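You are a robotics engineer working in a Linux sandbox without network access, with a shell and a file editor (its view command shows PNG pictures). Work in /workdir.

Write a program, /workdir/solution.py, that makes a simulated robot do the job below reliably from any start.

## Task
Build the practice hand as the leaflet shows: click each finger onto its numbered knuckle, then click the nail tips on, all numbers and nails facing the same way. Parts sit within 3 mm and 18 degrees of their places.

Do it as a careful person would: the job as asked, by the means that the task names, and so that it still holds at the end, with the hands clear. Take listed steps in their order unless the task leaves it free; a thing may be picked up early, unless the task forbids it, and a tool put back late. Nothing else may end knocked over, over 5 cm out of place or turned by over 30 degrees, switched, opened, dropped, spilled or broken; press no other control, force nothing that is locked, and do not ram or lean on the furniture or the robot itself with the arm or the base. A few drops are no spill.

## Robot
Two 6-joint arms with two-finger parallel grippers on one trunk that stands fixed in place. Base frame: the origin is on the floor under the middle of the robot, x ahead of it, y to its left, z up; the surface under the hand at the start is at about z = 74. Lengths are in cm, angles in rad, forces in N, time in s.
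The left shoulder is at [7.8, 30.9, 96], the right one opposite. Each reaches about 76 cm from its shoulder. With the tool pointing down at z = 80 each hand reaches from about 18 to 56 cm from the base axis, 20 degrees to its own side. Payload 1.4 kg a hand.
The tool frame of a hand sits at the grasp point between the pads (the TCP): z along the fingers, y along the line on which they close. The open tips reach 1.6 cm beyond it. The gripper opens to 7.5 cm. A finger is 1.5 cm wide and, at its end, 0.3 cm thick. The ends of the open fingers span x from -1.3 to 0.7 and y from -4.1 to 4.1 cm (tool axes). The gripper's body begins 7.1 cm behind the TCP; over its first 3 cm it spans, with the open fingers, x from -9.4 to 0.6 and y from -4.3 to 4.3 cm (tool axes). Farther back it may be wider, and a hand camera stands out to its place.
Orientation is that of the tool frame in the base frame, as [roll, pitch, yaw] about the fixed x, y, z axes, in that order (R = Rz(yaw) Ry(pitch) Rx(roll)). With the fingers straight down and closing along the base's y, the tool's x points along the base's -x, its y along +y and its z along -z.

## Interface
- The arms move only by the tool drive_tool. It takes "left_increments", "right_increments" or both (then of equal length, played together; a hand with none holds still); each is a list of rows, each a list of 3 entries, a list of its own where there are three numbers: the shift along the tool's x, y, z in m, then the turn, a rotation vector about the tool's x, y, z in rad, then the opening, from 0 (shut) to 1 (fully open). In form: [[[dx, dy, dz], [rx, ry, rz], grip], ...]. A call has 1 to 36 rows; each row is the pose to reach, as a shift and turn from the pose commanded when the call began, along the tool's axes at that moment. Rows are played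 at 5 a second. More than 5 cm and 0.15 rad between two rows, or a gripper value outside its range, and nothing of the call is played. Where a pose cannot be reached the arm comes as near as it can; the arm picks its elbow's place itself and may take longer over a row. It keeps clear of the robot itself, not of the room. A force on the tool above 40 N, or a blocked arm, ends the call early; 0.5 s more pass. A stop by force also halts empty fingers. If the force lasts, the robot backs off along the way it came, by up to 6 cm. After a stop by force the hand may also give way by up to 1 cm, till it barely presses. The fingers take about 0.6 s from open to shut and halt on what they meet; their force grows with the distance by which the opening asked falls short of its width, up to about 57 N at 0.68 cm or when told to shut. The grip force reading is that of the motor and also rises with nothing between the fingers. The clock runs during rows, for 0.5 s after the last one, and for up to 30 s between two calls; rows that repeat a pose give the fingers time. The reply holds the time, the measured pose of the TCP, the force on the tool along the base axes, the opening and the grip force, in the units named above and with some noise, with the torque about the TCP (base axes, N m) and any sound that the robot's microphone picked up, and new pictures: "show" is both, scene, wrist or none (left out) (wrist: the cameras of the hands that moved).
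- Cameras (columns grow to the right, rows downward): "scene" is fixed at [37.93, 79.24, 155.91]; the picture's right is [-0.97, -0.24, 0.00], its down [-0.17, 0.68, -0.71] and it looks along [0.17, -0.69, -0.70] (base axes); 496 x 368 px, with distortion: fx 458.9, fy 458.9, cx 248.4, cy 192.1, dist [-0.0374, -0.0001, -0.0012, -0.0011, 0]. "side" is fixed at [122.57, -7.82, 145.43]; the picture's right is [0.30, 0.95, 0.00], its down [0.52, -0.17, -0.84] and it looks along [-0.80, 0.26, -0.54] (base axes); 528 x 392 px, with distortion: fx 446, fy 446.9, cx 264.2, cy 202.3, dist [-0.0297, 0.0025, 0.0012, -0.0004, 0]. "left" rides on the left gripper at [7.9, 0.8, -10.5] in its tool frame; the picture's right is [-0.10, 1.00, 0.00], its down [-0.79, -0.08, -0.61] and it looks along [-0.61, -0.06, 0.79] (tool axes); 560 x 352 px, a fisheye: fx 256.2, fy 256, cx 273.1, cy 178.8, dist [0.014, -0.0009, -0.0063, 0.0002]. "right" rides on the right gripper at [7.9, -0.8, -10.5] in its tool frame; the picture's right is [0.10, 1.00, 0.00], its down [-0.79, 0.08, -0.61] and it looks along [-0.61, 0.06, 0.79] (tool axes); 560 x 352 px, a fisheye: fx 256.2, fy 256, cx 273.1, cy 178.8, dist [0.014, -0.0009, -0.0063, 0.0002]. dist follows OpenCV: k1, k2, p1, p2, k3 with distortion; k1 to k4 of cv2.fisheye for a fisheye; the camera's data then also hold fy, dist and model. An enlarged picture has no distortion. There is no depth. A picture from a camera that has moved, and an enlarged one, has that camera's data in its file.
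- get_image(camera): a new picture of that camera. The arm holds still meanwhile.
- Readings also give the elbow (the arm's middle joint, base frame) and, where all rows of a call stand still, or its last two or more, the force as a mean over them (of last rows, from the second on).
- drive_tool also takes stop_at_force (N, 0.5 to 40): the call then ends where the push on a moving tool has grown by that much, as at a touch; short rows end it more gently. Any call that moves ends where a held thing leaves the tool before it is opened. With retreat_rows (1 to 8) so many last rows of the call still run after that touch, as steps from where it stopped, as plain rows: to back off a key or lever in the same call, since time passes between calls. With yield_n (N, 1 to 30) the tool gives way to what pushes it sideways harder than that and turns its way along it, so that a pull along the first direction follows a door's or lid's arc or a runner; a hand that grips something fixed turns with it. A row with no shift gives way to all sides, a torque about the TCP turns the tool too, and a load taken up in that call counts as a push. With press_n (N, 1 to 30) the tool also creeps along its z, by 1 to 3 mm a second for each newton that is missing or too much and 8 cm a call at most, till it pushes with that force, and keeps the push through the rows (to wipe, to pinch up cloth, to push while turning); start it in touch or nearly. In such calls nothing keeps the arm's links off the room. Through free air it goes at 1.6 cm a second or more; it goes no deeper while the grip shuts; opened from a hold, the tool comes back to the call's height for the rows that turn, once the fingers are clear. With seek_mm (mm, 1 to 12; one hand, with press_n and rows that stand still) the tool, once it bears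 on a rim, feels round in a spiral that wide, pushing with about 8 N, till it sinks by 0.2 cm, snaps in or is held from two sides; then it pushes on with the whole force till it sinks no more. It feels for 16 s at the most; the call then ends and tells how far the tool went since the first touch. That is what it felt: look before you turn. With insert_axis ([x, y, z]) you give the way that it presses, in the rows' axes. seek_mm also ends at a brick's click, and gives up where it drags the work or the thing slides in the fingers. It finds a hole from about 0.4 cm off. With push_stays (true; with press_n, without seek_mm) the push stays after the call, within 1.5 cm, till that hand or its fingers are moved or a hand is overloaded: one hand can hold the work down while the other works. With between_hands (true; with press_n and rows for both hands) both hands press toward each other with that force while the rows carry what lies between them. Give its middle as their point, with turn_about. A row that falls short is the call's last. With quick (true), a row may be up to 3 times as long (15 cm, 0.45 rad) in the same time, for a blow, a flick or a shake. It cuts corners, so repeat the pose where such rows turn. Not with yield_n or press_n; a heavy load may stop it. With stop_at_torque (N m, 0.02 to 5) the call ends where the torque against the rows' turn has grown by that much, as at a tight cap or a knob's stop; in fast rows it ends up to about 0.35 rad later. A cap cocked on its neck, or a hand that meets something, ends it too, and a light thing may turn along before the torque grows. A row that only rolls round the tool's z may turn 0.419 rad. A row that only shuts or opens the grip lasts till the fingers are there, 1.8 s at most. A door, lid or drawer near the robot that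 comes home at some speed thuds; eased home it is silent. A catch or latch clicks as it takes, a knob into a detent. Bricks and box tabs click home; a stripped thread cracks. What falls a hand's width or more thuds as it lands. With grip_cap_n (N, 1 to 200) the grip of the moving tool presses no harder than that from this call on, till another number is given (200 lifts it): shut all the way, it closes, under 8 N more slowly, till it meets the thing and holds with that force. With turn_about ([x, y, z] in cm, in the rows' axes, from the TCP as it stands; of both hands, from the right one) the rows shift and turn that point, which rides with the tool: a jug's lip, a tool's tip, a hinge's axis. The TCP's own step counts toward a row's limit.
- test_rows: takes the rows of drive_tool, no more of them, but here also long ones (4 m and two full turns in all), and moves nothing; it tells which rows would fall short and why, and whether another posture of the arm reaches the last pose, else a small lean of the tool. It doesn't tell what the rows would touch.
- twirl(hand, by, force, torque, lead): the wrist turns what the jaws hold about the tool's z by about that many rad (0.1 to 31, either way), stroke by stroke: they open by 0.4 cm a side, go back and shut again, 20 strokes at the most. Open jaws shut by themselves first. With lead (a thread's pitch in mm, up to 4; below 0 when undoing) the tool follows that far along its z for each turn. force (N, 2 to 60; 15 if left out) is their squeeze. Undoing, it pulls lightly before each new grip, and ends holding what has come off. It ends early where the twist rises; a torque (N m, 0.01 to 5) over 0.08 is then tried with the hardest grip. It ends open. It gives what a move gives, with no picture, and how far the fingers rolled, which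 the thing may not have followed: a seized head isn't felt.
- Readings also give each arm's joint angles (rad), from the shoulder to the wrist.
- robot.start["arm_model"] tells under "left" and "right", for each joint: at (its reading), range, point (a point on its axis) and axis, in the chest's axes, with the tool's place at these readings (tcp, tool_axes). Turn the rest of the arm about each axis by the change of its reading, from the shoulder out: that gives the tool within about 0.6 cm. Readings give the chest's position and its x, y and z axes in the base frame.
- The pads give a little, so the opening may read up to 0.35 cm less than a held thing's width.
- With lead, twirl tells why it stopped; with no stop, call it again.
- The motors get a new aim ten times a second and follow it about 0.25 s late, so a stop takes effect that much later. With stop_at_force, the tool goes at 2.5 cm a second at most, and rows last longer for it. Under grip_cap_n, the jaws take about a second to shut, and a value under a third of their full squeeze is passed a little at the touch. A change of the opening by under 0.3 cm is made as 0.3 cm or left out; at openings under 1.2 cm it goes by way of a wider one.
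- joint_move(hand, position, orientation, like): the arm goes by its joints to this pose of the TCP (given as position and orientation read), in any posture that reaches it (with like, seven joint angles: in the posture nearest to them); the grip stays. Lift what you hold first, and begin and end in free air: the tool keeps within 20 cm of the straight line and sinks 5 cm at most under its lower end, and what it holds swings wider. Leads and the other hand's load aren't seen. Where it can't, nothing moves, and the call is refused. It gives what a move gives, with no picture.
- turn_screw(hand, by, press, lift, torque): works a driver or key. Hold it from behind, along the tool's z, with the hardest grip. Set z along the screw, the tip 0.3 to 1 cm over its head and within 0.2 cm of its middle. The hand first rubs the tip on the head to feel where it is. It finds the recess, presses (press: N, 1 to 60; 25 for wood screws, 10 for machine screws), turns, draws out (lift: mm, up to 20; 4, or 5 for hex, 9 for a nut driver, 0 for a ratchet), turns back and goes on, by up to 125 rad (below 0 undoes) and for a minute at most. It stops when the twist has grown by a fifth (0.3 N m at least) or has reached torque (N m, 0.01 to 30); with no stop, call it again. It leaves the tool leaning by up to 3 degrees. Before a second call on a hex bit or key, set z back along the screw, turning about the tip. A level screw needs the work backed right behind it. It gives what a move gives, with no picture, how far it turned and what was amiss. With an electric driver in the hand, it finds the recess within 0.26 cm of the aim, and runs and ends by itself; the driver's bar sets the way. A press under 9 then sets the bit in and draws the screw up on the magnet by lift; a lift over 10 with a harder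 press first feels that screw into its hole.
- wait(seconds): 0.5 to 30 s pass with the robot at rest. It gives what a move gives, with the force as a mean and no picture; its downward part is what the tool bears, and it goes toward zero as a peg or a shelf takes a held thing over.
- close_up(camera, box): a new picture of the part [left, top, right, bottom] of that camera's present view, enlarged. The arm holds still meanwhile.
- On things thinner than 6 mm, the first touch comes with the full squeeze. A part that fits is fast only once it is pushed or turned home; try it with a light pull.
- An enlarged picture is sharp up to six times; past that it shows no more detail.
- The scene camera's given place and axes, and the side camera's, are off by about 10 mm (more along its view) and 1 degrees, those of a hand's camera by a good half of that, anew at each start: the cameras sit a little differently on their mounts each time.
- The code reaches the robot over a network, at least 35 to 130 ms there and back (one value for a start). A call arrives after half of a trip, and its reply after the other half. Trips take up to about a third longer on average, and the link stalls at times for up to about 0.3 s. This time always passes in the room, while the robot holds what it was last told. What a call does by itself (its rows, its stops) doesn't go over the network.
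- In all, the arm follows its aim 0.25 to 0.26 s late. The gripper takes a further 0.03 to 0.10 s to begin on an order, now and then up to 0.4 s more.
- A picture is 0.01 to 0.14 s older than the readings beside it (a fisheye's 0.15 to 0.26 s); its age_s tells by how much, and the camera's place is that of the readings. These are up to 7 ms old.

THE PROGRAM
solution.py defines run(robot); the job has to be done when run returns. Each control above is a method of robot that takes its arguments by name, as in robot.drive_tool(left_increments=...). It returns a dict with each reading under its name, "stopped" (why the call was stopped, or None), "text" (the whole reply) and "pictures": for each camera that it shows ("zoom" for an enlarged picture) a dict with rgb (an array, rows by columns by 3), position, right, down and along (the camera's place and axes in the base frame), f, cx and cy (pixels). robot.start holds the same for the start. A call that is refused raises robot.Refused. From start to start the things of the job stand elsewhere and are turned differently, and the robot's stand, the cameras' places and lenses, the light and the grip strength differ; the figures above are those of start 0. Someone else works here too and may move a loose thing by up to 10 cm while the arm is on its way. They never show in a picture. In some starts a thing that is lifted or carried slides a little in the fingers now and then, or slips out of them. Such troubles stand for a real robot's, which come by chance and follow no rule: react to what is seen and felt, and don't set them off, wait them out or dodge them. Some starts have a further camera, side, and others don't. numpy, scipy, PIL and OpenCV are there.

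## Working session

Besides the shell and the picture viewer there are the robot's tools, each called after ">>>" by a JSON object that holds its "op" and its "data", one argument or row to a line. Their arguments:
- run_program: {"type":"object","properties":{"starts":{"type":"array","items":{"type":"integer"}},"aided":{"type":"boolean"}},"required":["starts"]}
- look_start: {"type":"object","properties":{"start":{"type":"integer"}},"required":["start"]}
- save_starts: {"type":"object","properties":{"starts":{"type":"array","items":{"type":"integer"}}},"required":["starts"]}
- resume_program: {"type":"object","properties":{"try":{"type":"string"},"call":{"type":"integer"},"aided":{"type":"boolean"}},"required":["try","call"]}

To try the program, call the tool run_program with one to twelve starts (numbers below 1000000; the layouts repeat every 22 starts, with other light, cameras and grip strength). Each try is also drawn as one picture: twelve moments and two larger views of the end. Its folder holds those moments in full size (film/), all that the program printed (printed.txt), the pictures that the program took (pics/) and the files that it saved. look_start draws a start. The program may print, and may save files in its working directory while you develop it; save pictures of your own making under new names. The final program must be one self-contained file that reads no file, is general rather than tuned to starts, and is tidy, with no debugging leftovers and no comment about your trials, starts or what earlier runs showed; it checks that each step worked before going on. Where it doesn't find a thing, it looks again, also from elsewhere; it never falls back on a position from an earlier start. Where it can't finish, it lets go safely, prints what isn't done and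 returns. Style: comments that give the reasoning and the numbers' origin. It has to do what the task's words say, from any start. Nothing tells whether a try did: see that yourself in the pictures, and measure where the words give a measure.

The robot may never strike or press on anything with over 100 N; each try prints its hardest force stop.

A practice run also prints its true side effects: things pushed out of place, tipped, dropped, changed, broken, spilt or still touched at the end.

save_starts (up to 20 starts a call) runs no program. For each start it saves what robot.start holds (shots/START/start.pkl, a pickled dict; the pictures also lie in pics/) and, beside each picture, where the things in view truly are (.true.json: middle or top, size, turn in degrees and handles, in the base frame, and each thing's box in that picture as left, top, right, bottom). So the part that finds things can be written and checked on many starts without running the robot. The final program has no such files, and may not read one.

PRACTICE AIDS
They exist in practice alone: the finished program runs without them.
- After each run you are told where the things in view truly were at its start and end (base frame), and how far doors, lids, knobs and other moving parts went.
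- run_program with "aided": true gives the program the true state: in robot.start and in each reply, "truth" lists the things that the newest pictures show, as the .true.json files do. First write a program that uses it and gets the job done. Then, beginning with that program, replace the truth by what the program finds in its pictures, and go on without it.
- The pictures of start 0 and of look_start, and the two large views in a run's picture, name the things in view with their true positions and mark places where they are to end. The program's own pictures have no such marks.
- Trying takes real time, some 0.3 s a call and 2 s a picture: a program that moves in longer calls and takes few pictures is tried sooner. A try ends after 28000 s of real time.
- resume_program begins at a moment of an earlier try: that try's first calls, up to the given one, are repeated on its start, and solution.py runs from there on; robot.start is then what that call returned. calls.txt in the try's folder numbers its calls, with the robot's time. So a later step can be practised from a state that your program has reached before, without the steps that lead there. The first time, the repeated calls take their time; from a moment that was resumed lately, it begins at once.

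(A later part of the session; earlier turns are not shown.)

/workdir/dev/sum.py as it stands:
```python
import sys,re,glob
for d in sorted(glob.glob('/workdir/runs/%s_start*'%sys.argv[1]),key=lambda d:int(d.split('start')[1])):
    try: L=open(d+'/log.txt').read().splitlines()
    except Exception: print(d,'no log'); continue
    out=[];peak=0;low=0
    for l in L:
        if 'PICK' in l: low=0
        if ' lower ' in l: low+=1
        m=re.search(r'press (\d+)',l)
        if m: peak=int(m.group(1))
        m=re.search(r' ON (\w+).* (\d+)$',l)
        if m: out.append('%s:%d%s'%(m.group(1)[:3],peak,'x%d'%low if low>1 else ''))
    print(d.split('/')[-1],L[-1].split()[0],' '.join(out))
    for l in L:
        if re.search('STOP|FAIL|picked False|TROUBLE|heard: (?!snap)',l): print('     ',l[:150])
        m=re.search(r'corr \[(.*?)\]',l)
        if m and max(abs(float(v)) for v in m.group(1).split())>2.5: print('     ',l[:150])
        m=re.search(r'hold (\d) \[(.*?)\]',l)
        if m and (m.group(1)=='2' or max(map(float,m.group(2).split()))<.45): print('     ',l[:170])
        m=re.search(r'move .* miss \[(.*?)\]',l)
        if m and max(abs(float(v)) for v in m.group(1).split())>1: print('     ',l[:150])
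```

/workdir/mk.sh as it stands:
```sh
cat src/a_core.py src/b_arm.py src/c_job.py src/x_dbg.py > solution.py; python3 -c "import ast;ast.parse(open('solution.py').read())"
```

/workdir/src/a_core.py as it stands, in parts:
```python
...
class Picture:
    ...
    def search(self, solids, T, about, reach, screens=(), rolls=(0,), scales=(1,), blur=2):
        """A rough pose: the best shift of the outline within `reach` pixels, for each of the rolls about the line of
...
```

```bash
cd /workdir && python3 dev/sum.py 038 | cut -c1-220; grep -n "STOPPED" -B14 -A8 runs/038_start218/log.txt | cut -c1-200; grep -n "blocked" -B2 -A2 runs/038_start218/calls.txt | cut -c1-300; grep -l "blocked" runs/*/log.txt
```

```text
038_start203 518.6 thu:16 ind:22 lit:22 mid:16 rin:22 red:22 blu:16 pur:13 yel:22 gre:22
        11.4   10   2 SORT FAIL (0, 1, 2, 3, 4) margin 0.09
        15.6   14   3 locate FAIL 1 [0.41 0.33 0.24 0.23 0.21] [55.01 46.3  -0.09] 74.66347751834451
       169.8  229  13      hold 2 [0.32 0.58] [0.02 0.05 0.41] [ 0.4 -1.4] loose [0.02 0.05 0.41] BASE [-3.11  0.27  2.57] [ 0.4 -1.4  0.4] middl 1.68
       227.8  295  16      hold 2 [0.35 0.56] [-0.01  0.14  0.42] [-0.3 -1.1] loose [-0.01  0.14  0.42] BASE [-3.11  0.35  3.52] [-0.2 -1.4  0.1] ring  1.65
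038_start204 515.9 thu:27 ind:27 lit:27 mid:22 rin:22 red:13 blu:27 pur:22 yel:27 gre:27
       241.4  349  14 #142  look 2 w q 0.36 corr [0. 0. 0.] FAIL
038_start205 465.1 thu:22 ind:22 lit:22 mid:16 rin:22 red:22 blu:22 pur:13 yel:13 gre:16
       300.1  443  17      hold 2 [0.63 0.79] [ 0.01 -0.06  0.04] [-1.2  2.7] loose [ 0.01 -0.06  0.04] BASE [-2.91  0.08  1.92] [-1.3  2.8 -0.2] blue  1.56
038_start206 504.9 thu:22 ind:22 lit:22 mid:27 rin:16 red:27 blu:16 pur:27 yel:22 gre:22
038_start208 483.7 thu:16 ind:22 lit:22 mid:22 rin:22 red:13 blu:22 pur:16 yel:22 gre:27
038_start209 478.4 thu:16 ind:22 lit:22 mid:22 rin:22 red:13 blu:22 pur:16 yel:22 gre:27
       283.4  410  17      hold 2 [0.69 0.82] [0.01 0.06 0.04] [-0.1  2.7] loose [0.01 0.06 0.04] BASE [-2.82 -0.14  1.88] [0.1 2.6 0.2] blue  1.56
038_start211 525.0 thu:16 ind:22 lit:16 mid:22 rin:16 red:16 blu:22 pur:13 yel:27 gre:27
       370.0  550  19 closed FAIL left 1.61 [ 0.12 -0.19  0.18]
038_start214 475.6 thu:22 ind:22 lit:16 mid:22 rin:16 red:22 blu:13 pur:22 yel:13 gre:27
038_start215 483.7 thu:16 ind:16 lit:22 mid:22 rin:27 red:22 blu:22 pur:22 yel:22 gre:27
038_start218 479.1 thu:27 ind:16 lit:16 mid:22 rin:22 red:22 blu:27 pur:22 yel:22 gre:16
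       312.9  490  17 #182 STOPPED stopped in row 13 (right hand): the arm was blocked; the commanded pose is now the measured one
038_start220 510.6 thu:22 ind:27 lit:27 mid:22 rin:22 red:16 blu:16 pur:27 yel:27 gre:16
038_start221 491.6 thu:16 ind:22 lit:16 mid:16 rin:22 red:13 blu:22 pur:16 yel:22 gre:27
196- 290.1  434  17 #171   move right 2 to [51.62 13.27 97.13] miss [-0.27  0.3   0.18] [-0.1 -0.1 -0.2] sag [ 0 -2 -4 -2 -1  0]
197- 290.1  436  17 #172  look 0 e q 0.57 corr [ 0.21 -0.13 -0.02] 
198- 290.1  436  17      hold 0 [0.79 0.82] [ 0.01 -0.01  0.02] [0.1 0.4] loose [-0.01 -0.03  0.02] BASE [-0.06  0.18  1.76] [ 0.2 -0.1  0.2] blue  1.59
199- 292.9  441  17    trim True 2 [-0.06  0.18  0.96] -> [-0.02  0.01  0.4 ] [[-5.0, 4.0], [-18.0, 19.0], [-4.0, 9.0]]
200- 292.9  443  17 #175  look 0 e q 0.57 corr [-0.02  0.05 -0.01] 
201- 292.9  443  17      hold 0 [0.75 0.77] [ 0.   -0.02  0.02] [0.1 0.3] loose [-0.01 -0.04  0.02] BASE [-0.05  0.05  1.19] [-0.1  0.2  0.2] blue  1.59
202- 292.9  443  17    trim True 0 [-0.05  0.05  0.39] -> [-0.05  0.05  0.39] [[-5.0, 4.0], [-18.0, 19.0], [-4.0, 9.0]]
203- 292.9  443  17 lined True [0. 0.] [-0.05  0.05  1.19]
204- 294.9  448  17 #176    lower 1.09 base [0.08 0.12 0.8 ] [-3.8, -3.3, 0.1]
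205- 297.8  455  17 #177    press 6.0 base [0.12 0.14 0.63] [-0.2, 1.1, 7.4]
206- 300.8  462  17 #178    press 9.0 base [0.07 0.18 0.54] [-7.5, -5.4, 2.7]
207- 304.2  469  17 #179    press 13.0 base [0.03 0.2  0.47] [-6.9, -6.3, 3.4]
208- 306.7  474  17 #180    press 16.0 base [-0.01  0.26  0.49] [0.3, 0.6, 3.1]
209- 309.9  481  17 #181    press 22.0 base [-0.03  0.28  0.37] [-0.9, -0.5, 4.0]
210: 312.9  490  17 #182 STOPPED stopped in row 13 (right hand): the arm was blocked; the commanded pose is now the measured one
211- 312.9  490  17 #182 heard: snap
212- 313.7  492  17 #183    press 27.0 base [-0.07  0.3  -0.02] [-2.4, -2.6, -0.2]
213- 313.7  492  17 ON blue nail tip 16
214- 319.8  500  17 #186   move right 2 to [47.61 13.54 99.76] miss [ 0.32 -0.17 -0.25] [0.2 0.  0.3] sag [ 0 -3 -4  1 -1  0]
215- 319.8  501  18 #187  look 0 e q 0.66 corr [-0.16  0.09 -0.02] 
216- 319.8  501  18 shown blue nail tip 0.82 [-0.01  0.03 -0.01] [ 0.8  1.4 -1.3]
217- 319.8  501  18 PICK purple nail tip
218- 322.3  503  18 #188   move right 1 to [ 47.83  13.45 103.  ] miss [-0.02 -0.01  0.23] [-0.  -0.1 -0.1] sag [ 0 -3 -2 -1 -1  0]
runs/019_start3/log.txt
runs/022_start39/log.txt
runs/022_start6/log.txt
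runs/026_start2/log.txt
runs/038_start218/log.txt
```

```bash
cd /workdir && head -24 runs/038_start203/log.txt | cut -c1-190; grep -n "PICK middle" -A24 runs/038_start203/log.txt | cut -c1-190; grep -h SORT runs/038_*/log.txt | awk '{printf "%s ", $NF}'
```

```text
   3.0    2   1 #3   move right 1 to [ 27.18  -1.73 103.  ] miss [-0.36 -0.22 -0.39] [-2.7 -1.9  0. ] sag [  0  11 -11   7   0   0]
   8.1    4   1 #4   move right 1 to [ 26. -48. 103.] miss [ 0.11 -0.28 -0.42] [-0.5  0.5  0.3] sag [  3   1 -11   8   0   0]
   9.4    5   1 #5   move left 1 to [ 32.31  22.86 103.  ] miss [-0.14  0.03 -0.28] [-0.1  0.2 -0.1] sag [  0   1 -10   4   0   0]
  11.4    6   1 #6   move left 1 to [ 36.  15. 103.] miss [ 0.35 -0.1  -0.04] [ 0.2 -0.  -0.1] sag [ 0 -5 -3  4  0  0]
  11.4    8   2 LOCATED 1 [0.68 0.43 0.34 0.29 0.24] [54.99 46.32 -0.09] 74.71396685436893
  11.4   10   2 #8  look 1 e q 0.72 corr [-0.05 -0.01  0.1 ] 
  11.4   10   2 SORT FAIL (0, 1, 2, 3, 4) margin 0.09
  15.6   11   2 #9   move left 1 to [ 34.  -2. 103.] miss [-0.14  0.13  0.18] [-0.1  0.2 -0.1] sag [ 0 -5 -3  0  0  0]
  15.6   14   3 locate FAIL 1 [0.41 0.33 0.24 0.23 0.21] [55.01 46.3  -0.09] 74.66347751834451
  21.4   17   3 #11   move left 1 to [ 36.  38. 103.] miss [-0.3  -0.22 -0.  ] [-0.   0.2  0.3] sag [ 0  0 -8  0  0  0]
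  21.4   19   5 LOCATED 1 [0.72 0.45 0.44 0.29 0.29] [53.95 46.39 -0.09] 74.71441560253139
  21.4   21   5 #13  look 1 e q 0.73 corr [-0.13 -0.03  0.05] 
  21.4   21   5 SORTED (0, 1, 2, 3, 4) margin 0.50
  26.2   23   5 #14   move left 1 to [ 36.  15. 103.] miss [ 0.12  0.07 -0.05] [ 0.   0.2 -0.1] sag [ 0 -2 -7  0  0  0]
  26.2   25   6 LOCATED 0 [0.7  0.68 0.61 0.59 0.49] [56.65 27.2  -0.07] 74.69914936446855
  26.2   25   6 PICK thumb
  32.9   28   7 #16   move left 5 to [50.44 46.7  85.9 ] miss [ 0.29 -0.    0.23] [-0.3 -0.1  0.1] sag [ 0 -2 -1 -1 -2  0]
  32.9   30   7 #17  look 1 w q 0.73 corr [-0.13 -0.72 -0.42] 
  35.7   31   7 #18   move left 2 to [50.59 47.01 78.77] miss [ 0.02  0.01 -0.07] [0.1 0.1 0.1] sag [ 0 -2 -1 -1 -2  0]
  35.7   32   7 #19  look 1  q 0.71 corr [-0.02  0.04  0.02] 
  35.7   32   7    trim True 0 [-0.    0.05 -0.04] -> [-0.    0.05 -0.04] [[-5.0, 5.0], [-18.0, 18.0], [-12.0, 12.0]]
  40.5   37   7 #22  look 1  q 0.72 corr [ 0.01 -0.04 -0.01] 
  40.5   37   7 closed True left 1.91 [-0.03  0.02 -0.06]
  43.1   40   7 #23   move left 1 to [50.69 47.15 80.64] miss [-0.08  0.   -0.03] [-0.1  0.2 -0.1] sag [ 0 -2 -1 -1 -2  0]
100: 145.6  199  12 PICK middle finger
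101- 150.5  202  12 #88   move left 5 to [56.3  50.99 85.71] miss [ 0.08 -0.01  0.68] [-0.4  0.1  0.7] sag [ 1  8  0 -5 -1  1]
102- 150.5  203  12 #89  look 1 w q 0.73 corr [ 0.09  0.03 -0.05] 
103- 153.5  204  12 #90   move left 2 to [56.23 50.95 81.39] miss [-0.16 -0.16 -0.67] [ 0.3  0.1 -0.3] sag [  1   8 -10   3  -1   1]
104- 153.5  205  12 #91  look 1  q 0.65 corr [ 0.03  0.01 -0.04] 
105- 157.2  207  12    trim True 3 [-0.13 -0.15 -0.7 ] -> [ 0.06 -0.06 -0.02] [[-5.0, 5.0], [-27.0, 21.0], [-15.0, 12.0]]
106- 157.2  208  13 #95  look 1  q 0.63 corr [-0.01  0.02  0.02] 
107- 157.2  208  13    trim True 0 [ 0.05 -0.04  0.  ] -> [ 0.05 -0.04  0.  ] [[-5.0, 5.0], [-27.0, 21.0], [-15.0, 12.0]]
108- 162.2  216  13 #98  look 1  q 0.58 corr [0.01 0.01 0.02] 
109- 162.2  216  13 closed True left 1.68 [-0.01 -0.08  0.12]
110- 165.2  220  13 #99   move left 1 to [56.19 50.86 83.56] miss [ 0.02  0.01 -0.49] [ 0.1  0.  -0.1] sag [  1   3 -10   5  -1   1]
111- 169.8  225  13 #100   move left 5 to [52.88 27.45 96.66] miss [-0.02  0.26 -0.08] [-0.3  0.1 -0.4] sag [  1   3 -10   5  -1   0]
112- 169.8  226  13 #101  look 0 w q 0.62 corr [-0.03 -0.04  0.04] 
113- 169.8  229  13 #102  look 0 e q 0.69 corr [-0.07 -0.01 -0.01] 
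114- 169.8  229  13      hold 2 [0.32 0.58] [0.02 0.05 0.41] [ 0.4 -1.4] loose [0.02 0.05 0.41] BASE [-3.11  0.27  2.57] [ 0.4 -1.4  0.4] middl 1.68
115- 172.8  232  13 #103   move left 2 to [55.97 27.29 96.08] miss [ 0.28 -0.08  0.39] [ 0.2 -0.3  0.2] sag [ 1  0  2 -3  0  0]
116- 172.8  233  14 #104  look 0 e q 0.67 corr [ 0.05 -0.09 -0.11] 
117- 172.8  234  14      hold 0 [0.77 0.78] [-0.01 -0.01  0.  ] [-0.1  0.1] loose [ 0.   -0.03 -0.01] BASE [ 0.34 -0.19  2.28] [-0.2 -0.2 -0.4] middl 1.68
118- 180.2  241  14    trim True 6 [ 0.33 -0.2   1.08] -> [0.06 0.02 0.53] [[-6.0, 5.0], [-24.0, 17.0], [-12.0, 9.0]]
119- 180.2  242  14 #111  look 0 e q 0.66 corr [-0.01  0.1   0.06] 
120- 180.2  242  14      hold 0 [0.76 0.78] [-0.02 -0.02 -0.  ] [-0.2  0.2] loose [-0.02 -0.04 -0.  ] BASE [0.05 0.11 1.79] [-0.2  0.6  0.1] middl 1.68
121- 181.8  244  14    trim True 1 [0.05 0.11 0.59] -> [0.06 0.02 0.66] [[-6.0, 6.0], [-24.0, 17.0], [-12.0, 9.0]]
122- 181.8  244  14 lined True [ 0. -0.] [0.06 0.03 1.86]
123- 183.3  246  14 #113    lower 1.76 base [-0.02 -0.01  0.33] [-0.8, 0.7, -0.3]
124- 185.9  250  14 #114 heard: snap
0.09 0.50 0.75 0.99 0.65 0.77 0.40 0.77 1.06 0.73 0.56 0.82 0.54 0.79 0.53 0.78 0.52 0.79 1.04 0.72 0.40 0.79 1.03 0.72 0.80 0.82 
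```

```bash
cd /workdir && rm -rf src_038 && cp -r src src_038 && cat src/a_core.py src/b_arm.py src/c_job.py > solution.py && python3 - <<'E'
import ast,re
s=open('/workdir/solution.py').read(); t=ast.parse(s)
print(len(s.splitlines()),'lines; longest',max(map(len,s.splitlines())))
print([l for l in s.splitlines() if re.search(r'\bopen\(|pickle|truth|imwrite|import os|print\(|trial|earlier|\bruns?\b.*show',l)])
names={n.id for n in ast.walk(t) if isinstance(n,ast.Name) and isinstance(n.ctx,ast.Load)}|{n.attr for n in ast.walk(t) if isinstance(n,ast.Attribute)}
defs=[n.name for n in ast.walk(t) if isinstance(n,(ast.FunctionDef,ast.ClassDef))]+[a.asname or a.name for n in t.body if isinstance(n,(ast.Import,ast.ImportFrom)) for a in n.names]+[x.id for n in t.body if isinstance(n,ast.Assign) for tg in n.targets for x in ast.walk(tg) if isinstance(x,ast.Name)]
print('unused:',[d for d in defs if d not in names])
E
grep -n "def sort_out" -A24 solution.py; md5sum solution.py; python3 -c "print([(n,n%22) for n in (313,1206,4418,5000,7303,12345,20011,54321,77777,123456,345678,876543)])"
```

```text
1062 lines; longest 120
['                trial = pose(pivot * (scale - 1), turn(unit(pivot) * roll)) @ T', '                u, n = self.trace(S, trial)', '                    winner = votes.max(), trial, np.array([column, row]) * blur - reach', "            print('Stopped:', trouble)", "        print('Not put on:', ', '.join(undone))"]
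unused: ['__init__', '__init__', '__init__', '__init__', '__init__', '__init__', '__init__']
761:    def sort_out(self, body):
762-        """Sees which part stands on which peg: fingers by length, nail tips by colour. Tells if that is clear."""
763-        picture = self.look(body, 3 * UP, enlarged=True)
764-        if not picture:
765-            return False
766-        parts, T = self.parts_on(body), self.view(body)()
767-        pegs = np.array([part.at for part in parts])
768-        if body == FINGER_BLOCK:  # the peg on a finger's tip shows its length best, so it counts as much as the rest
769-            screens = self.screens(body)
770-            likeness = np.array([[sum(picture.agreement([solid], T, screens) for solid in part.shape(at))
771-                                  for at in pegs] for part in parts])
772-        else:
773-            plate = [(-0.885, y, z) for y in (-0.2, 0, 0.2) for z in (1.6, 2, 2.4, 2.8)]
774-            seen = picture.tones_at(picture.pixels(apply(T, pegs[:, None] + plate))).mean(1)[:, 1:]
775-            known = Picture.tone(np.array([part.rgb for part in parts]))[:, 1:]
776-            likeness = unit(known - known.mean(0)) @ unit(seen - seen.mean(0)).T  # the means take out the colour cast
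777-        *_, (rival, _), (score, order) = sorted((likeness[range(5), k].sum(), k) for k in permutations(range(5)))
778-        if score - rival < 0.12:  # the grain alone makes a few hundredths
779-            return False
780-        for part, k in zip(parts, order):
781-            part.at = pegs[k]
782-        return True
783-
784-    def locate(self, body):
785-        """Finds a body anywhere on the board, from one overview after another."""
c5d9471603a492dcf0c16fa05626c5ff  solution.py
[(313, 5), (1206, 18), (4418, 18), (5000, 6), (7303, 21), (12345, 3), (20011, 13), (54321, 3), (77777, 7), (123456, 14), (345678, 14), (876543, 19)]
```

>>> {"op": "run_program", "data": {
  "starts": [313,1206,4422,5000,7303,12345,20012,54322,77777,123456,345680,876543]
}}

```text
start 313: the program ran to its end; ended at 279 s after 169 calls; force stops 1, the hardest at 59 N; side effects: ph ring is still touched; picture: runs/039_start313/film.png
truly, at the start (base frame, cm): practice hand stand middle [56.1, 27.3, 82.5], turned -93.0 degrees; practice thumb middle [50.8, 47.3, 78.4], turned -93.0 degrees; red nail tip middle [54.3, 4.6, 78.0], turned -93.0 degrees; practice index finger middle [50.4, 40.3, 79.1], turned -93.0 degrees; blue nail tip middle [49.2, 15.3, 78.0], turned -93.0 degrees; practice middle finger middle [56.5, 50.5, 79.6], turned -93.0 degrees; yellow nail tip middle [48.5, 1.3, 78.0], turned -93.0 degrees; practice ring finger middle [51.1, 54.3, 79.3], turned -93.0 degrees; green nail tip middle [48.9, 8.3, 78.0], turned -93.0 degrees; practice little finger middle [56.2, 43.5, 78.6], turned -93.0 degrees; purple nail tip middle [54.6, 11.6, 78.0], turned -93.0 degrees; nail peg block middle [51.7, 8.2, 75.8], turned -93.0 degrees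; scrap tray middle [53.5, -17.5, 75.2], turned -90.0 degrees; finger peg block middle [53.5, 47.1, 76.0], turned -93.0 degrees
truly, at the end (base frame, cm): practice hand stand middle [56.1, 27.3, 82.5], turned -93.0 degrees; practice thumb middle [55.8, 21.6, 86.4], turned -93.0 degrees; red nail tip middle [54.3, 4.6, 78.0], turned -93.0 degrees; practice index finger middle [56.0, 24.8, 91.6], turned -92.0 degrees; blue nail tip middle [49.2, 15.3, 78.0], turned -93.0 degrees; practice middle finger middle [56.1, 26.9, 92.5], turned -88.0 degrees; yellow nail tip middle [48.5, 1.3, 78.0], turned -93.0 degrees; practice ring finger middle [44.6, 44.1, 77.1], turned -88.0 degrees; green nail tip middle [48.9, 8.3, 78.0], turned -93.0 degrees; practice little finger middle [56.3, 31.2, 90.4], turned -91.0 degrees; purple nail tip middle [54.6, 11.6, 78.0], turned -93.0 degrees; finger peg block middle [53.3, 47.1, 76.0], turned -93.0 degrees; practice hand board middle [61.1, 27.8, 74.4], turned -93.0 degrees; dryer service board middle [62.0, 55.2, 50.4], turned -90.0 degrees; nail peg block middle [51.7, 8.2, 75.8], turned -93.0 degrees; practice hand leaflet middle [90.0, 46.0, 87.3], turned -90.0 degrees
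Stopped: the hand stand was not found
Stopped: it found no way there; nothing moved
Not put on: ring finger, red nail tip, blue nail tip, purple nail tip, yellow nail tip, green nail tip

start 1206: the program ran to its end; ended at 500 s after 293 calls; force stops 0; side effects: none; picture: runs/039_start1206/film.png
truly, at the start (base frame, cm): practice hand stand middle [51.9, 12.0, 82.5], turned -90.0 degrees; practice thumb middle [45.5, 31.8, 78.4], turned -90.0 degrees; red nail tip middle [51.2, -10.7, 78.0], turned -90.0 degrees; practice index finger middle [45.6, 24.8, 79.1], turned -90.0 degrees; blue nail tip middle [45.6, -0.2, 78.0], turned -90.0 degrees; practice middle finger middle [51.1, 35.3, 79.6], turned -90.0 degrees; yellow nail tip middle [45.6, -14.2, 78.0], turned -90.0 degrees; practice ring finger middle [45.5, 38.8, 79.3], turned -90.0 degrees; green nail tip middle [45.6, -7.2, 78.0], turned -90.0 degrees; practice little finger middle [51.1, 28.3, 78.6], turned -90.0 degrees; purple nail tip middle [51.2, -3.7, 78.0], turned -90.0 degrees; finger peg block middle [48.3, 31.8, 76.0], turned -90.0 degrees; scrap tray middle [48.5, -27.5, 75.2], turned -90.0 degrees
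truly, at the end (base frame, cm): practice hand stand middle [51.9, 12.0, 82.5], turned -90.0 degrees; practice thumb middle [51.9, 6.4, 86.4], turned -90.0 degrees; red nail tip middle [51.9, 6.4, 89.7], turned -90.0 degrees; practice index finger middle [51.9, 9.5, 91.6], turned -86.0 degrees; blue nail tip middle [51.9, 9.5, 95.6], turned -86.0 degrees; practice middle finger middle [51.9, 11.7, 92.5], turned -89.0 degrees; yellow nail tip middle [51.9, 11.7, 97.0], turned -90.0 degrees; practice ring finger middle [51.9, 13.8, 92.0], turned -91.0 degrees; green nail tip middle [51.9, 13.9, 96.2], turned -90.0 degrees; practice little finger middle [51.9, 15.9, 90.4], turned -89.0 degrees; purple nail tip middle [51.9, 15.9, 93.9], turned -90.0 degrees; finger peg block middle [48.3, 31.8, 76.0], turned -90.0 degrees; scrap tray middle [48.5, -27.5, 75.2], turned -90.0 degrees

start 4422: the program ran to its end; ended at 521 s after 300 calls; force stops 0; side effects: none; picture: runs/039_start4422/film.png
truly, at the start (base frame, cm): practice hand stand middle [51.9, 6.1, 82.5], turned -89.0 degrees; practice thumb middle [45.2, 25.7, 78.4], turned -89.0 degrees; red nail tip middle [51.7, -16.7, 78.0], turned -89.0 degrees; practice index finger middle [45.3, 18.7, 79.1], turned -89.0 degrees; blue nail tip middle [45.8, -6.3, 78.0], turned -89.0 degrees; practice middle finger middle [50.7, 29.3, 79.6], turned -89.0 degrees; yellow nail tip middle [46.1, -20.3, 78.0], turned -89.0 degrees; practice ring finger middle [45.0, 32.7, 79.3], turned -89.0 degrees; green nail tip middle [46.0, -13.3, 78.0], turned -89.0 degrees; practice little finger middle [50.8, 22.3, 78.6], turned -89.0 degrees; purple nail tip middle [51.5, -9.7, 78.0], turned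 -89.0 degrees; nail peg block middle [48.8, -13.2, 75.8], turned -89.0 degrees; finger peg block middle [48.0, 25.8, 76.0], turned -89.0 degrees; scrap tray middle [48.5, -32.5, 75.2], turned -90.0 degrees
truly, at the end (base frame, cm): practice hand stand middle [51.9, 6.1, 82.5], turned -89.0 degrees; practice thumb middle [52.0, 0.5, 86.4], turned -89.0 degrees; red nail tip middle [52.0, 0.4, 89.7], turned -87.0 degrees; practice index finger middle [52.0, 3.6, 91.6], turned -85.0 degrees; blue nail tip middle [51.9, 3.6, 95.6], turned -89.0 degrees; practice middle finger middle [51.9, 5.8, 92.5], turned -90.0 degrees; yellow nail tip middle [51.9, 5.8, 97.0], turned -89.0 degrees; practice ring finger middle [51.9, 7.9, 92.0], turned -90.0 degrees; green nail tip middle [51.9, 7.9, 96.2], turned -88.0 degrees; practice little finger middle [51.8, 10.0, 90.4], turned -88.0 degrees; purple nail tip middle [51.8, 10.0, 93.9], turned -89.0 degrees; scrap tray middle [48.5, -32.5, 75.2], turned -90.0 degrees; finger peg block middle [47.9, 25.7, 76.0], turned -89.0 degrees

start 5000: the program ran to its end; ended at 528 s after 306 calls; force stops 0; side effects: none; picture: runs/039_start5000/film.png
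truly, at the start (base frame, cm): practice hand stand middle [51.4, 7.0, 82.5], turned -92.0 degrees; practice thumb middle [45.7, 26.9, 78.4], turned -92.0 degrees; red nail tip middle [49.9, -15.7, 78.0], turned -92.0 degrees; practice index finger middle [45.5, 19.9, 79.1], turned -92.0 degrees; blue nail tip middle [44.7, -5.1, 78.0], turned -92.0 degrees; practice middle finger middle [51.4, 30.2, 79.6], turned -92.0 degrees; yellow nail tip middle [44.2, -19.1, 78.0], turned -92.0 degrees; practice ring finger middle [45.9, 33.9, 79.3], turned -92.0 degrees; green nail tip middle [44.4, -12.1, 78.0], turned -92.0 degrees; practice little finger middle [51.2, 23.2, 78.6], turned -92.0 degrees; purple nail tip middle [50.1, -8.7, 78.0], turned -92.0 degrees; nail peg block middle [47.3, -12.2, 75.8], turned -92.0 degrees; finger peg block middle [48.5, 26.8, 76.0], turned -92.0 degrees; scrap tray middle [48.5, -37.5, 75.2], turned -90.0 degrees; practice hand board middle [56.4, 7.6, 74.4], turned -92.0 degrees
truly, at the end (base frame, cm): practice hand stand middle [51.4, 7.0, 82.5], turned -92.0 degrees; practice thumb middle [51.2, 1.3, 86.4], turned -91.0 degrees; red nail tip middle [51.2, 1.3, 89.7], turned -92.0 degrees; practice index finger middle [51.3, 4.5, 91.6], turned -90.0 degrees; blue nail tip middle [51.3, 4.5, 95.6], turned -92.0 degrees; practice middle finger middle [51.4, 6.6, 92.5], turned -91.0 degrees; yellow nail tip middle [51.4, 6.7, 97.0], turned -95.0 degrees; practice ring finger middle [51.5, 8.8, 92.0], turned -93.0 degrees; green nail tip middle [51.4, 8.8, 96.2], turned -91.0 degrees; practice little finger middle [51.5, 10.9, 90.4], turned -91.0 degrees; purple nail tip middle [51.5, 10.9, 93.9], turned -91.0 degrees; scrap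 tray middle [48.5, -37.5, 75.2], turned -90.0 degrees; finger peg block middle [48.5, 26.8, 76.0], turned -92.0 degrees

start 7303: the program ran to its end; ended at 485 s after 273 calls; force stops 0; side effects: none; picture: runs/039_start7303/film.png
truly, at the start (base frame, cm): practice hand stand middle [47.2, 11.4, 82.5], turned -89.0 degrees; practice thumb middle [40.5, 31.0, 78.4], turned -89.0 degrees; red nail tip middle [47.0, -11.4, 78.0], turned -89.0 degrees; practice index finger middle [40.7, 24.0, 79.1], turned -89.0 degrees; blue nail tip middle [41.1, -1.0, 78.0], turned -89.0 degrees; practice middle finger middle [46.0, 34.6, 79.6], turned -89.0 degrees; yellow nail tip middle [41.4, -15.0, 78.0], turned -89.0 degrees; practice ring finger middle [40.4, 38.0, 79.3], turned -89.0 degrees; green nail tip middle [41.3, -8.0, 78.0], turned -89.0 degrees; practice little finger middle [46.2, 27.6, 78.6], turned -89.0 degrees; purple nail tip middle [46.8, -4.4, 78.0], turned -89.0 degrees; nail peg block middle [44.1, -7.9, 75.8], turned -89.0 degrees; scrap tray middle [43.5, -27.5, 75.2], turned -90.0 degrees; finger peg block middle [43.3, 31.1, 76.0], turned -89.0 degrees; practice hand board middle [52.2, 12.3, 74.4], turned -89.0 degrees
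truly, at the end (base frame, cm): practice hand stand middle [47.3, 11.4, 82.5], turned -89.0 degrees; practice thumb middle [47.4, 5.7, 86.4], turned -88.0 degrees; red nail tip middle [47.3, 5.7, 89.8], turned -89.0 degrees; practice index finger middle [47.3, 8.9, 91.6], turned -85.0 degrees; blue nail tip middle [47.3, 8.9, 95.6], turned -88.0 degrees; practice middle finger middle [47.3, 11.0, 92.5], turned -92.0 degrees; yellow nail tip middle [47.2, 11.0, 97.0], turned -89.0 degrees; practice ring finger middle [47.2, 13.2, 92.0], turned -89.0 degrees; green nail tip middle [47.2, 13.2, 96.2], turned -89.0 degrees; practice little finger middle [47.2, 15.3, 90.4], turned -86.0 degrees; purple nail tip middle [47.1, 15.3, 93.9], turned -88.0 degrees; finger peg block middle [43.3, 31.0, 76.0], turned -89.0 degrees; scrap tray middle [43.5, -27.5, 75.2], turned -90.0 degrees

start 12345: the program ran to its end; ended at 518 s after 305 calls; force stops 0; side effects: none; picture: runs/039_start12345/film.png
truly, at the start (base frame, cm): practice hand stand middle [52.0, 14.2, 82.5], turned -89.0 degrees; practice thumb middle [45.4, 33.8, 78.4], turned -89.0 degrees; red nail tip middle [51.6, -8.6, 78.0], turned -89.0 degrees; practice index finger middle [45.5, 26.8, 79.1], turned -89.0 degrees; blue nail tip middle [45.9, 1.8, 78.0], turned -89.0 degrees; practice middle finger middle [50.9, 37.4, 79.6], turned -89.0 degrees; yellow nail tip middle [46.1, -12.2, 78.0], turned -89.0 degrees; practice ring finger middle [45.2, 40.8, 79.3], turned -89.0 degrees; green nail tip middle [46.0, -5.2, 78.0], turned -89.0 degrees; practice little finger middle [51.0, 30.4, 78.6], turned -89.0 degrees; purple nail tip middle [51.5, -1.6, 78.0], turned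 -89.0 degrees; nail peg block middle [48.8, -5.1, 75.8], turned -89.0 degrees; scrap tray middle [48.5, -27.5, 75.2], turned -90.0 degrees; finger peg block middle [48.2, 33.9, 76.0], turned -89.0 degrees
truly, at the end (base frame, cm): practice hand stand middle [52.0, 14.2, 82.5], turned -89.0 degrees; practice thumb middle [52.1, 8.5, 86.4], turned -89.0 degrees; red nail tip middle [52.1, 8.5, 89.7], turned -88.0 degrees; practice index finger middle [52.1, 11.7, 91.6], turned -91.0 degrees; blue nail tip middle [52.0, 11.7, 95.6], turned -88.0 degrees; practice middle finger middle [52.0, 13.8, 92.5], turned -87.0 degrees; yellow nail tip middle [52.0, 13.8, 97.0], turned -89.0 degrees; practice ring finger middle [52.0, 16.0, 92.0], turned -89.0 degrees; green nail tip middle [52.0, 16.0, 96.2], turned -89.0 degrees; practice little finger middle [51.9, 18.1, 90.4], turned -87.0 degrees; purple nail tip middle [51.9, 18.1, 93.9], turned -88.0 degrees; finger peg block middle [48.1, 33.8, 76.0], turned -89.0 degrees; scrap tray middle [48.5, -27.5, 75.2], turned -90.0 degrees

start 20012: the program ran to its end; ended at 474 s after 272 calls; force stops 0; side effects: none; picture: runs/039_start20012/film.png
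truly, at the start (base frame, cm): practice hand stand middle [47.0, 11.1, 82.5], turned -92.0 degrees; practice thumb middle [41.3, 31.0, 78.4], turned -92.0 degrees; red nail tip middle [45.5, -11.7, 78.0], turned -92.0 degrees; practice index finger middle [41.1, 24.0, 79.1], turned -92.0 degrees; blue nail tip middle [40.2, -1.0, 78.0], turned -92.0 degrees; practice middle finger middle [47.1, 34.3, 79.6], turned -92.0 degrees; yellow nail tip middle [39.8, -15.0, 78.0], turned -92.0 degrees; practice ring finger middle [41.6, 38.0, 79.3], turned -92.0 degrees; green nail tip middle [40.0, -8.0, 78.0], turned -92.0 degrees; practice little finger middle [46.8, 27.3, 78.6], turned -92.0 degrees; purple nail tip middle [45.7, -4.7, 78.0], turned -92.0 degrees; finger peg block middle [44.1, 30.9, 76.0], turned -92.0 degrees; scrap tray middle [43.5, -32.5, 75.2], turned -90.0 degrees
truly, at the end (base frame, cm): practice hand stand middle [47.0, 11.1, 82.5], turned -92.0 degrees; practice thumb middle [46.8, 5.4, 86.4], turned -93.0 degrees; red nail tip middle [46.8, 5.4, 89.7], turned -93.0 degrees; practice index finger middle [46.9, 8.6, 91.6], turned -93.0 degrees; blue nail tip middle [46.9, 8.6, 95.6], turned -91.0 degrees; practice middle finger middle [47.0, 10.7, 92.5], turned -93.0 degrees; yellow nail tip middle [47.0, 10.7, 97.0], turned -94.0 degrees; practice ring finger middle [47.1, 12.9, 92.0], turned -93.0 degrees; green nail tip middle [47.0, 12.9, 96.2], turned -91.0 degrees; practice little finger middle [47.1, 15.0, 90.4], turned -91.0 degrees; purple nail tip middle [47.1, 14.9, 93.9], turned -92.0 degrees; finger peg block middle [44.1, 30.9, 76.0], turned -92.0 degrees; scrap tray middle [43.5, -32.5, 75.2], turned -90.0 degrees

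start 54322: the program ran to its end; ended at 502 s after 282 calls; force stops 0; side effects: none; picture: runs/039_start54322/film.png
truly, at the start (base frame, cm): practice hand stand middle [51.3, 16.9, 82.5], turned -92.0 degrees; practice thumb middle [45.6, 36.8, 78.4], turned -92.0 degrees; red nail tip middle [49.9, -5.8, 78.0], turned -92.0 degrees; practice index finger middle [45.4, 29.8, 79.1], turned -92.0 degrees; blue nail tip middle [44.6, 4.8, 78.0], turned -92.0 degrees; practice middle finger middle [51.4, 40.1, 79.6], turned -92.0 degrees; yellow nail tip middle [44.2, -9.2, 78.0], turned -92.0 degrees; practice ring finger middle [45.9, 43.8, 79.3], turned -92.0 degrees; green nail tip middle [44.4, -2.2, 78.0], turned -92.0 degrees; practice little finger middle [51.1, 33.1, 78.6], turned -92.0 degrees; purple nail tip middle [50.1, 1.2, 78.0], turned -92.0 degrees; nail peg block middle [47.2, -2.3, 75.8], turned -92.0 degrees; finger peg block middle [48.4, 36.7, 76.0], turned -92.0 degrees; scrap tray middle [48.5, -22.5, 75.2], turned -90.0 degrees
truly, at the end (base frame, cm): practice hand stand middle [51.3, 16.9, 82.5], turned -92.0 degrees; practice thumb middle [51.1, 11.2, 86.4], turned -92.0 degrees; red nail tip middle [51.1, 11.2, 89.7], turned -92.0 degrees; practice index finger middle [51.3, 14.4, 91.6], turned -93.0 degrees; blue nail tip middle [51.2, 14.4, 95.6], turned -92.0 degrees; practice middle finger middle [51.3, 16.5, 92.5], turned -92.0 degrees; yellow nail tip middle [51.3, 16.5, 97.0], turned -91.0 degrees; practice ring finger middle [51.4, 18.7, 92.0], turned -93.0 degrees; green nail tip middle [51.4, 18.7, 96.2], turned -92.0 degrees; practice little finger middle [51.5, 20.8, 90.4], turned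 -92.0 degrees; purple nail tip middle [51.4, 20.8, 93.9], turned -92.0 degrees; finger peg block middle [48.4, 36.7, 76.0], turned -92.0 degrees

start 77777: the program ran to its end; ended at 495 s after 300 calls; force stops 0; side effects: none; picture: runs/039_start77777/film.png
truly, at the start (base frame, cm): practice hand stand middle [51.7, 22.0, 82.5], turned -88.0 degrees; practice thumb middle [44.8, 41.5, 78.4], turned -88.0 degrees; red nail tip middle [51.6, -0.8, 78.0], turned -88.0 degrees; practice index finger middle [45.0, 34.5, 79.1], turned -88.0 degrees; blue nail tip middle [45.7, 9.6, 78.0], turned -88.0 degrees; practice middle finger middle [50.3, 45.2, 79.6], turned -88.0 degrees; yellow nail tip middle [46.1, -4.4, 78.0], turned -88.0 degrees; practice ring finger middle [44.6, 48.5, 79.3], turned -88.0 degrees; green nail tip middle [45.9, 2.6, 78.0], turned -88.0 degrees; practice little finger middle [50.5, 38.2, 78.6], turned -88.0 degrees; purple nail tip middle [51.4, 6.2, 78.0], turned -88.0 degrees; scrap tray middle [48.5, -17.5, 75.2], turned -90.0 degrees; finger peg block middle [47.6, 41.6, 76.0], turned -88.0 degrees; nail peg block middle [48.7, 2.6, 75.8], turned -88.0 degrees
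truly, at the end (base frame, cm): practice hand stand middle [51.7, 22.0, 82.5], turned -88.0 degrees; practice thumb middle [51.9, 16.3, 86.4], turned -88.0 degrees; red nail tip middle [51.8, 16.3, 89.7], turned -88.0 degrees; practice index finger middle [51.8, 19.5, 91.6], turned -88.0 degrees; blue nail tip middle [51.8, 19.5, 95.6], turned -88.0 degrees; practice middle finger middle [51.7, 21.6, 92.5], turned -88.0 degrees; yellow nail tip middle [51.7, 21.7, 97.0], turned -88.0 degrees; practice ring finger middle [51.7, 23.8, 92.0], turned -90.0 degrees; green nail tip middle [51.7, 23.7, 96.2], turned -88.0 degrees; practice little finger middle [51.6, 25.9, 90.4], turned -86.0 degrees; purple nail tip middle [51.6, 25.9, 93.9], turned -89.0 degrees; finger peg block middle [47.5, 41.6, 76.0], turned -88.0 degrees

start 123456: the program ran to its end; ended at 488 s after 274 calls; force stops 0; side effects: none; picture: runs/039_start123456/film.png
truly, at the start (base frame, cm): practice hand stand middle [47.0, 11.1, 82.5], turned -92.0 degrees; practice thumb middle [41.3, 31.0, 78.4], turned -92.0 degrees; red nail tip middle [45.5, -11.7, 78.0], turned -92.0 degrees; practice index finger middle [41.1, 24.0, 79.1], turned -92.0 degrees; blue nail tip middle [40.2, -1.0, 78.0], turned -92.0 degrees; practice middle finger middle [47.1, 34.3, 79.6], turned -92.0 degrees; yellow nail tip middle [39.8, -15.0, 78.0], turned -92.0 degrees; practice ring finger middle [41.6, 38.0, 79.3], turned -92.0 degrees; green nail tip middle [40.0, -8.0, 78.0], turned -92.0 degrees; practice little finger middle [46.8, 27.3, 78.6], turned -92.0 degrees; purple nail tip middle [45.7, -4.7, 78.0], turned -92.0 degrees; nail peg block middle [42.9, -8.1, 75.8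], turned -92.0 degrees; finger peg block middle [44.1, 30.9, 76.0], turned -92.0 degrees; scrap tray middle [43.5, -32.5, 75.2], turned -90.0 degrees; practice hand board middle [52.0, 11.6, 74.4], turned -92.0 degrees
truly, at the end (base frame, cm): practice hand stand middle [47.0, 11.1, 82.5], turned -92.0 degrees; practice thumb middle [46.8, 5.4, 86.4], turned -92.0 degrees; red nail tip middle [46.8, 5.4, 89.7], turned -92.0 degrees; practice index finger middle [46.9, 8.6, 91.6], turned -89.0 degrees; blue nail tip middle [46.9, 8.6, 95.6], turned -91.0 degrees; practice middle finger middle [47.0, 10.7, 92.5], turned -92.0 degrees; yellow nail tip middle [47.0, 10.7, 97.0], turned -93.0 degrees; practice ring finger middle [47.1, 12.9, 92.0], turned -92.0 degrees; green nail tip middle [47.1, 12.9, 96.2], turned -92.0 degrees; practice little finger middle [47.1, 15.0, 90.4], turned -88.0 degrees; purple nail tip middle [47.1, 15.0, 93.9], turned -92.0 degrees; finger peg block middle [44.1, 30.9, 76.0], turned -92.0 degrees; scrap tray middle [43.5, -32.5, 75.2], turned -90.0 degrees

start 345680: the program ran to its end; ended at 542 s after 313 calls; force stops 0; side effects: none; picture: runs/039_start345680/film.png
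truly, at the start (base frame, cm): practice hand stand middle [51.8, 19.2, 82.5], turned -89.0 degrees; practice thumb middle [45.0, 38.8, 78.4], turned -89.0 degrees; red nail tip middle [51.6, -3.6, 78.0], turned -89.0 degrees; practice index finger middle [45.1, 31.8, 79.1], turned -89.0 degrees; blue nail tip middle [45.7, 6.8, 78.0], turned -89.0 degrees; practice middle finger middle [50.5, 42.4, 79.6], turned -89.0 degrees; yellow nail tip middle [46.0, -7.2, 78.0], turned -89.0 degrees; practice ring finger middle [44.8, 45.8, 79.3], turned -89.0 degrees; green nail tip middle [45.9, -0.2, 78.0], turned -89.0 degrees; practice little finger middle [50.7, 35.4, 78.6], turned -89.0 degrees; purple nail tip middle [51.4, 3.4, 78.0], turned -89.0 degrees; scrap tray middle [48.5, -22.5, 75.2], turned -90.0 degrees; nail peg block middle [48.7, -0.1, 75.8], turned -89.0 degrees; finger peg block middle [47.8, 38.9, 76.0], turned -89.0 degrees
truly, at the end (base frame, cm): practice hand stand middle [51.8, 19.2, 82.5], turned -89.0 degrees; practice thumb middle [51.9, 13.6, 86.4], turned -88.0 degrees; red nail tip middle [51.9, 13.6, 89.7], turned -89.0 degrees; practice index finger middle [51.9, 16.7, 91.6], turned -89.0 degrees; blue nail tip middle [51.8, 16.7, 95.6], turned -90.0 degrees; practice middle finger middle [51.8, 18.9, 92.5], turned -90.0 degrees; yellow nail tip middle [51.8, 18.9, 97.0], turned -89.0 degrees; practice ring finger middle [51.8, 21.0, 92.0], turned -92.0 degrees; green nail tip middle [51.8, 21.0, 96.2], turned -89.0 degrees; practice little finger middle [51.7, 23.1, 90.4], turned -88.0 degrees; purple nail tip middle [51.7, 23.1, 93.9], turned -89.0 degrees; finger peg block middle [47.7, 38.8, 76.0], turned -89.0 degrees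; scrap tray middle [48.5, -22.5, 75.2], turned -90.0 degrees

start 876543: the program ran to its end; ended at 475 s after 275 calls; force stops 0; side effects: none; picture: runs/039_start876543/film.png
truly, at the start (base frame, cm): practice hand stand middle [47.0, 13.3, 82.5], turned -92.0 degrees; practice thumb middle [41.3, 33.2, 78.4], turned -92.0 degrees; red nail tip middle [45.6, -9.4, 78.0], turned -92.0 degrees; practice index finger middle [41.1, 26.2, 79.1], turned -92.0 degrees; blue nail tip middle [40.3, 1.3, 78.0], turned -92.0 degrees; practice middle finger middle [47.0, 36.6, 79.6], turned -92.0 degrees; yellow nail tip middle [39.9, -12.7, 78.0], turned -92.0 degrees; practice ring finger middle [41.5, 40.2, 79.3], turned -92.0 degrees; green nail tip middle [40.1, -5.7, 78.0], turned -92.0 degrees; practice little finger middle [46.8, 29.6, 78.6], turned -92.0 degrees; purple nail tip middle [45.8, -2.4, 78.0], turned -92.0 degrees; nail peg block middle [43.0, -5.8, 75.8], turned -92.0 degrees; finger peg block middle [44.1, 33.2, 76.0], turned -92.0 degrees; scrap tray middle [43.5, -27.5, 75.2], turned -90.0 degrees
truly, at the end (base frame, cm): practice hand stand middle [47.1, 13.3, 82.5], turned -92.0 degrees; practice thumb middle [46.9, 7.7, 86.4], turned -91.0 degrees; red nail tip middle [46.8, 7.6, 89.7], turned -91.0 degrees; practice index finger middle [47.0, 10.8, 91.6], turned -88.0 degrees; blue nail tip middle [46.9, 10.8, 95.6], turned -92.0 degrees; practice middle finger middle [47.0, 13.0, 92.5], turned -90.0 degrees; yellow nail tip middle [47.0, 13.0, 97.0], turned -92.0 degrees; practice ring finger middle [47.1, 15.1, 92.0], turned -92.0 degrees; green nail tip middle [47.1, 15.1, 96.2], turned -91.0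 degrees; practice little finger middle [47.2, 17.2, 90.4], turned -91.0 degrees; purple nail tip middle [47.1, 17.2, 93.9], turned -92.0 degrees; finger peg block middle [44.1, 33.2, 76.0], turned -92.0 degrees; scrap tray middle [43.5, -27.5, 75.2], turned -90.0 degrees
```

```bash
cd /workdir && md5sum solution.py && ls runs/039_start313 runs/039_start313/film && tail -45 runs/039_start313/calls.txt | cut -c1-260; ls runs/039_start313/pics | tail -20
```

```text
c5d9471603a492dcf0c16fa05626c5ff  solution.py
runs/039_start313:
calls.txt
film
film.png
pics
printed.txt
solution.py

runs/039_start313/film:
00_0s.png
01_24s.png
02_44s.png
03_63s.png
04_82s.png
05_103s.png
06_117s.png
07_137s.png
08_165s.png
09_199s.png
10_235s.png
11_279s.png
124 204.3 s drive_tool
125 205.5 s drive_tool
126 206.7 s drive_tool
127 207.9 s drive_tool
128 209.1 s drive_tool
129 210.3 s drive_tool
130 211.5 s drive_tool
131 211.6 s get_image
132 212.9 s drive_tool
133 214.1 s drive_tool
134 215.3 s drive_tool
135 216.5 s drive_tool
136 217.7 s drive_tool
137 218.9 s drive_tool
138 220.1 s drive_tool
139 221.3 s drive_tool
140 221.4 s get_image
141 222.7 s drive_tool
142 224.1 s drive_tool
143 225.3 s drive_tool
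144 226.6 s drive_tool
145 227.8 s drive_tool
146 229.0 s drive_tool
147 230.2 s drive_tool
148 231.4 s drive_tool
149 234.8 s drive_tool
150 235.9 s drive_tool
151 236.0 s get_image
152 239.1 s drive_tool
153 240.6 s drive_tool
154 241.4 s drive_tool
155 246.8 s drive_tool
156 246.9 s get_image
157 250.9 s drive_tool
158 254.9 s drive_tool
159 255.0 s get_image
160 258.7 s drive_tool
161 263.1 s drive_tool
162 263.2 s get_image
163 267.1 s drive_tool
164 271.3 s drive_tool
165 271.4 s get_image
166 277.4 s drive_tool
167 278.3 s drive_tool
168 279.1 s drive_tool
143_zoom.json
143_zoom.png
146_left.json
146_left.png
148_left.json
148_left.png
158_left.json
158_left.png
167_left.json
167_left.png
180_left.json
180_left.png
185_left.json
185_left.png
189_left.json
189_left.png
192_left.json
192_left.png
196_left.json
196_left.png
```

View /workdir/runs/039_start313/film.png

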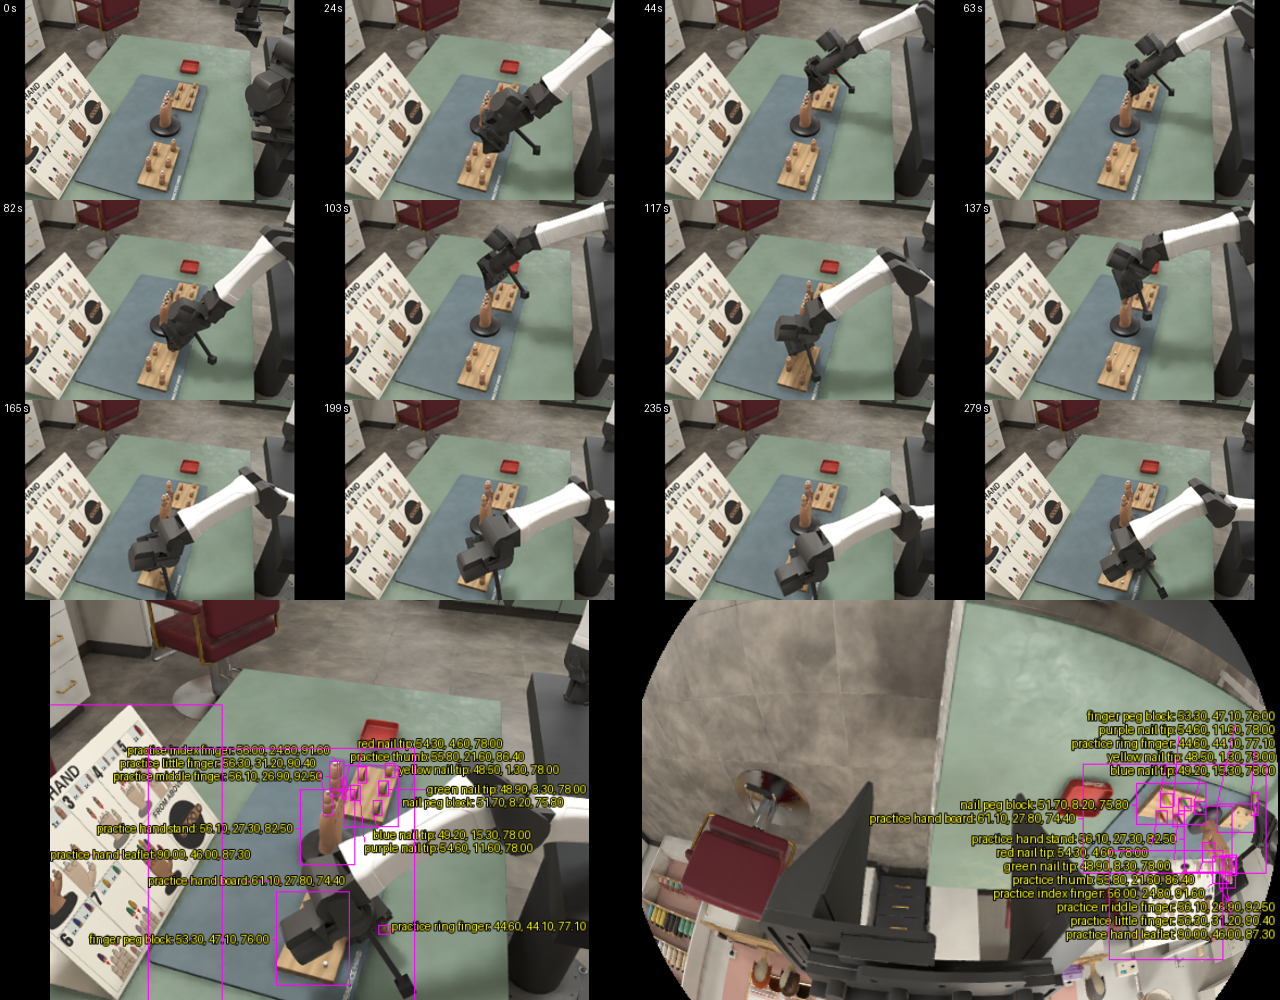

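```bash
cd /workdir && cp solution.py final_039.py && sh mk.sh && cat runs/039_start313/printed.txt && sed -n 85,124p runs/039_start313/calls.txt | tr '\n' ';'
```

```text
Stopped: the hand stand was not found
Stopped: it found no way there; nothing moved
Not put on: ring finger, red nail tip, blue nail tip, purple nail tip, yellow nail tip, green nail tip
85 137.3 s drive_tool;86 137.4 s close_up;87 139.3 s drive_tool;88 142.3 s drive_tool;89 144.8 s drive_tool;90 145.8 s drive_tool;91 147.6 s drive_tool;92 151.0 s drive_tool;93 151.1 s close_up;94 155.9 s drive_tool;95 156.0 s get_image;96 159.0 s drive_tool;97 159.1 s get_image;98 160.4 s drive_tool;99 161.6 s drive_tool;100 161.7 s get_image;101 165.5 s drive_tool;102 166.4 s drive_tool;103 166.6 s get_image;104 169.7 s drive_tool;105 174.3 s drive_tool;106 174.4 s get_image;107 174.6 s close_up;108 177.2 s drive_tool;109 177.3 s close_up;110 178.8 s drive_tool;111 179.9 s drive_tool;112 181.5 s drive_tool;113 184.2 s drive_tool;114 187.2 s drive_tool;115 188.2 s drive_tool;116 190.0 s drive_tool;117 193.2 s drive_tool;118 193.3 s close_up;119 198.7 s drive_tool;120 198.8 s get_image;121 201.7 s drive_tool;122 201.8 s get_image;123 203.1 s drive_tool;124 204.3 s drive_tool;
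```

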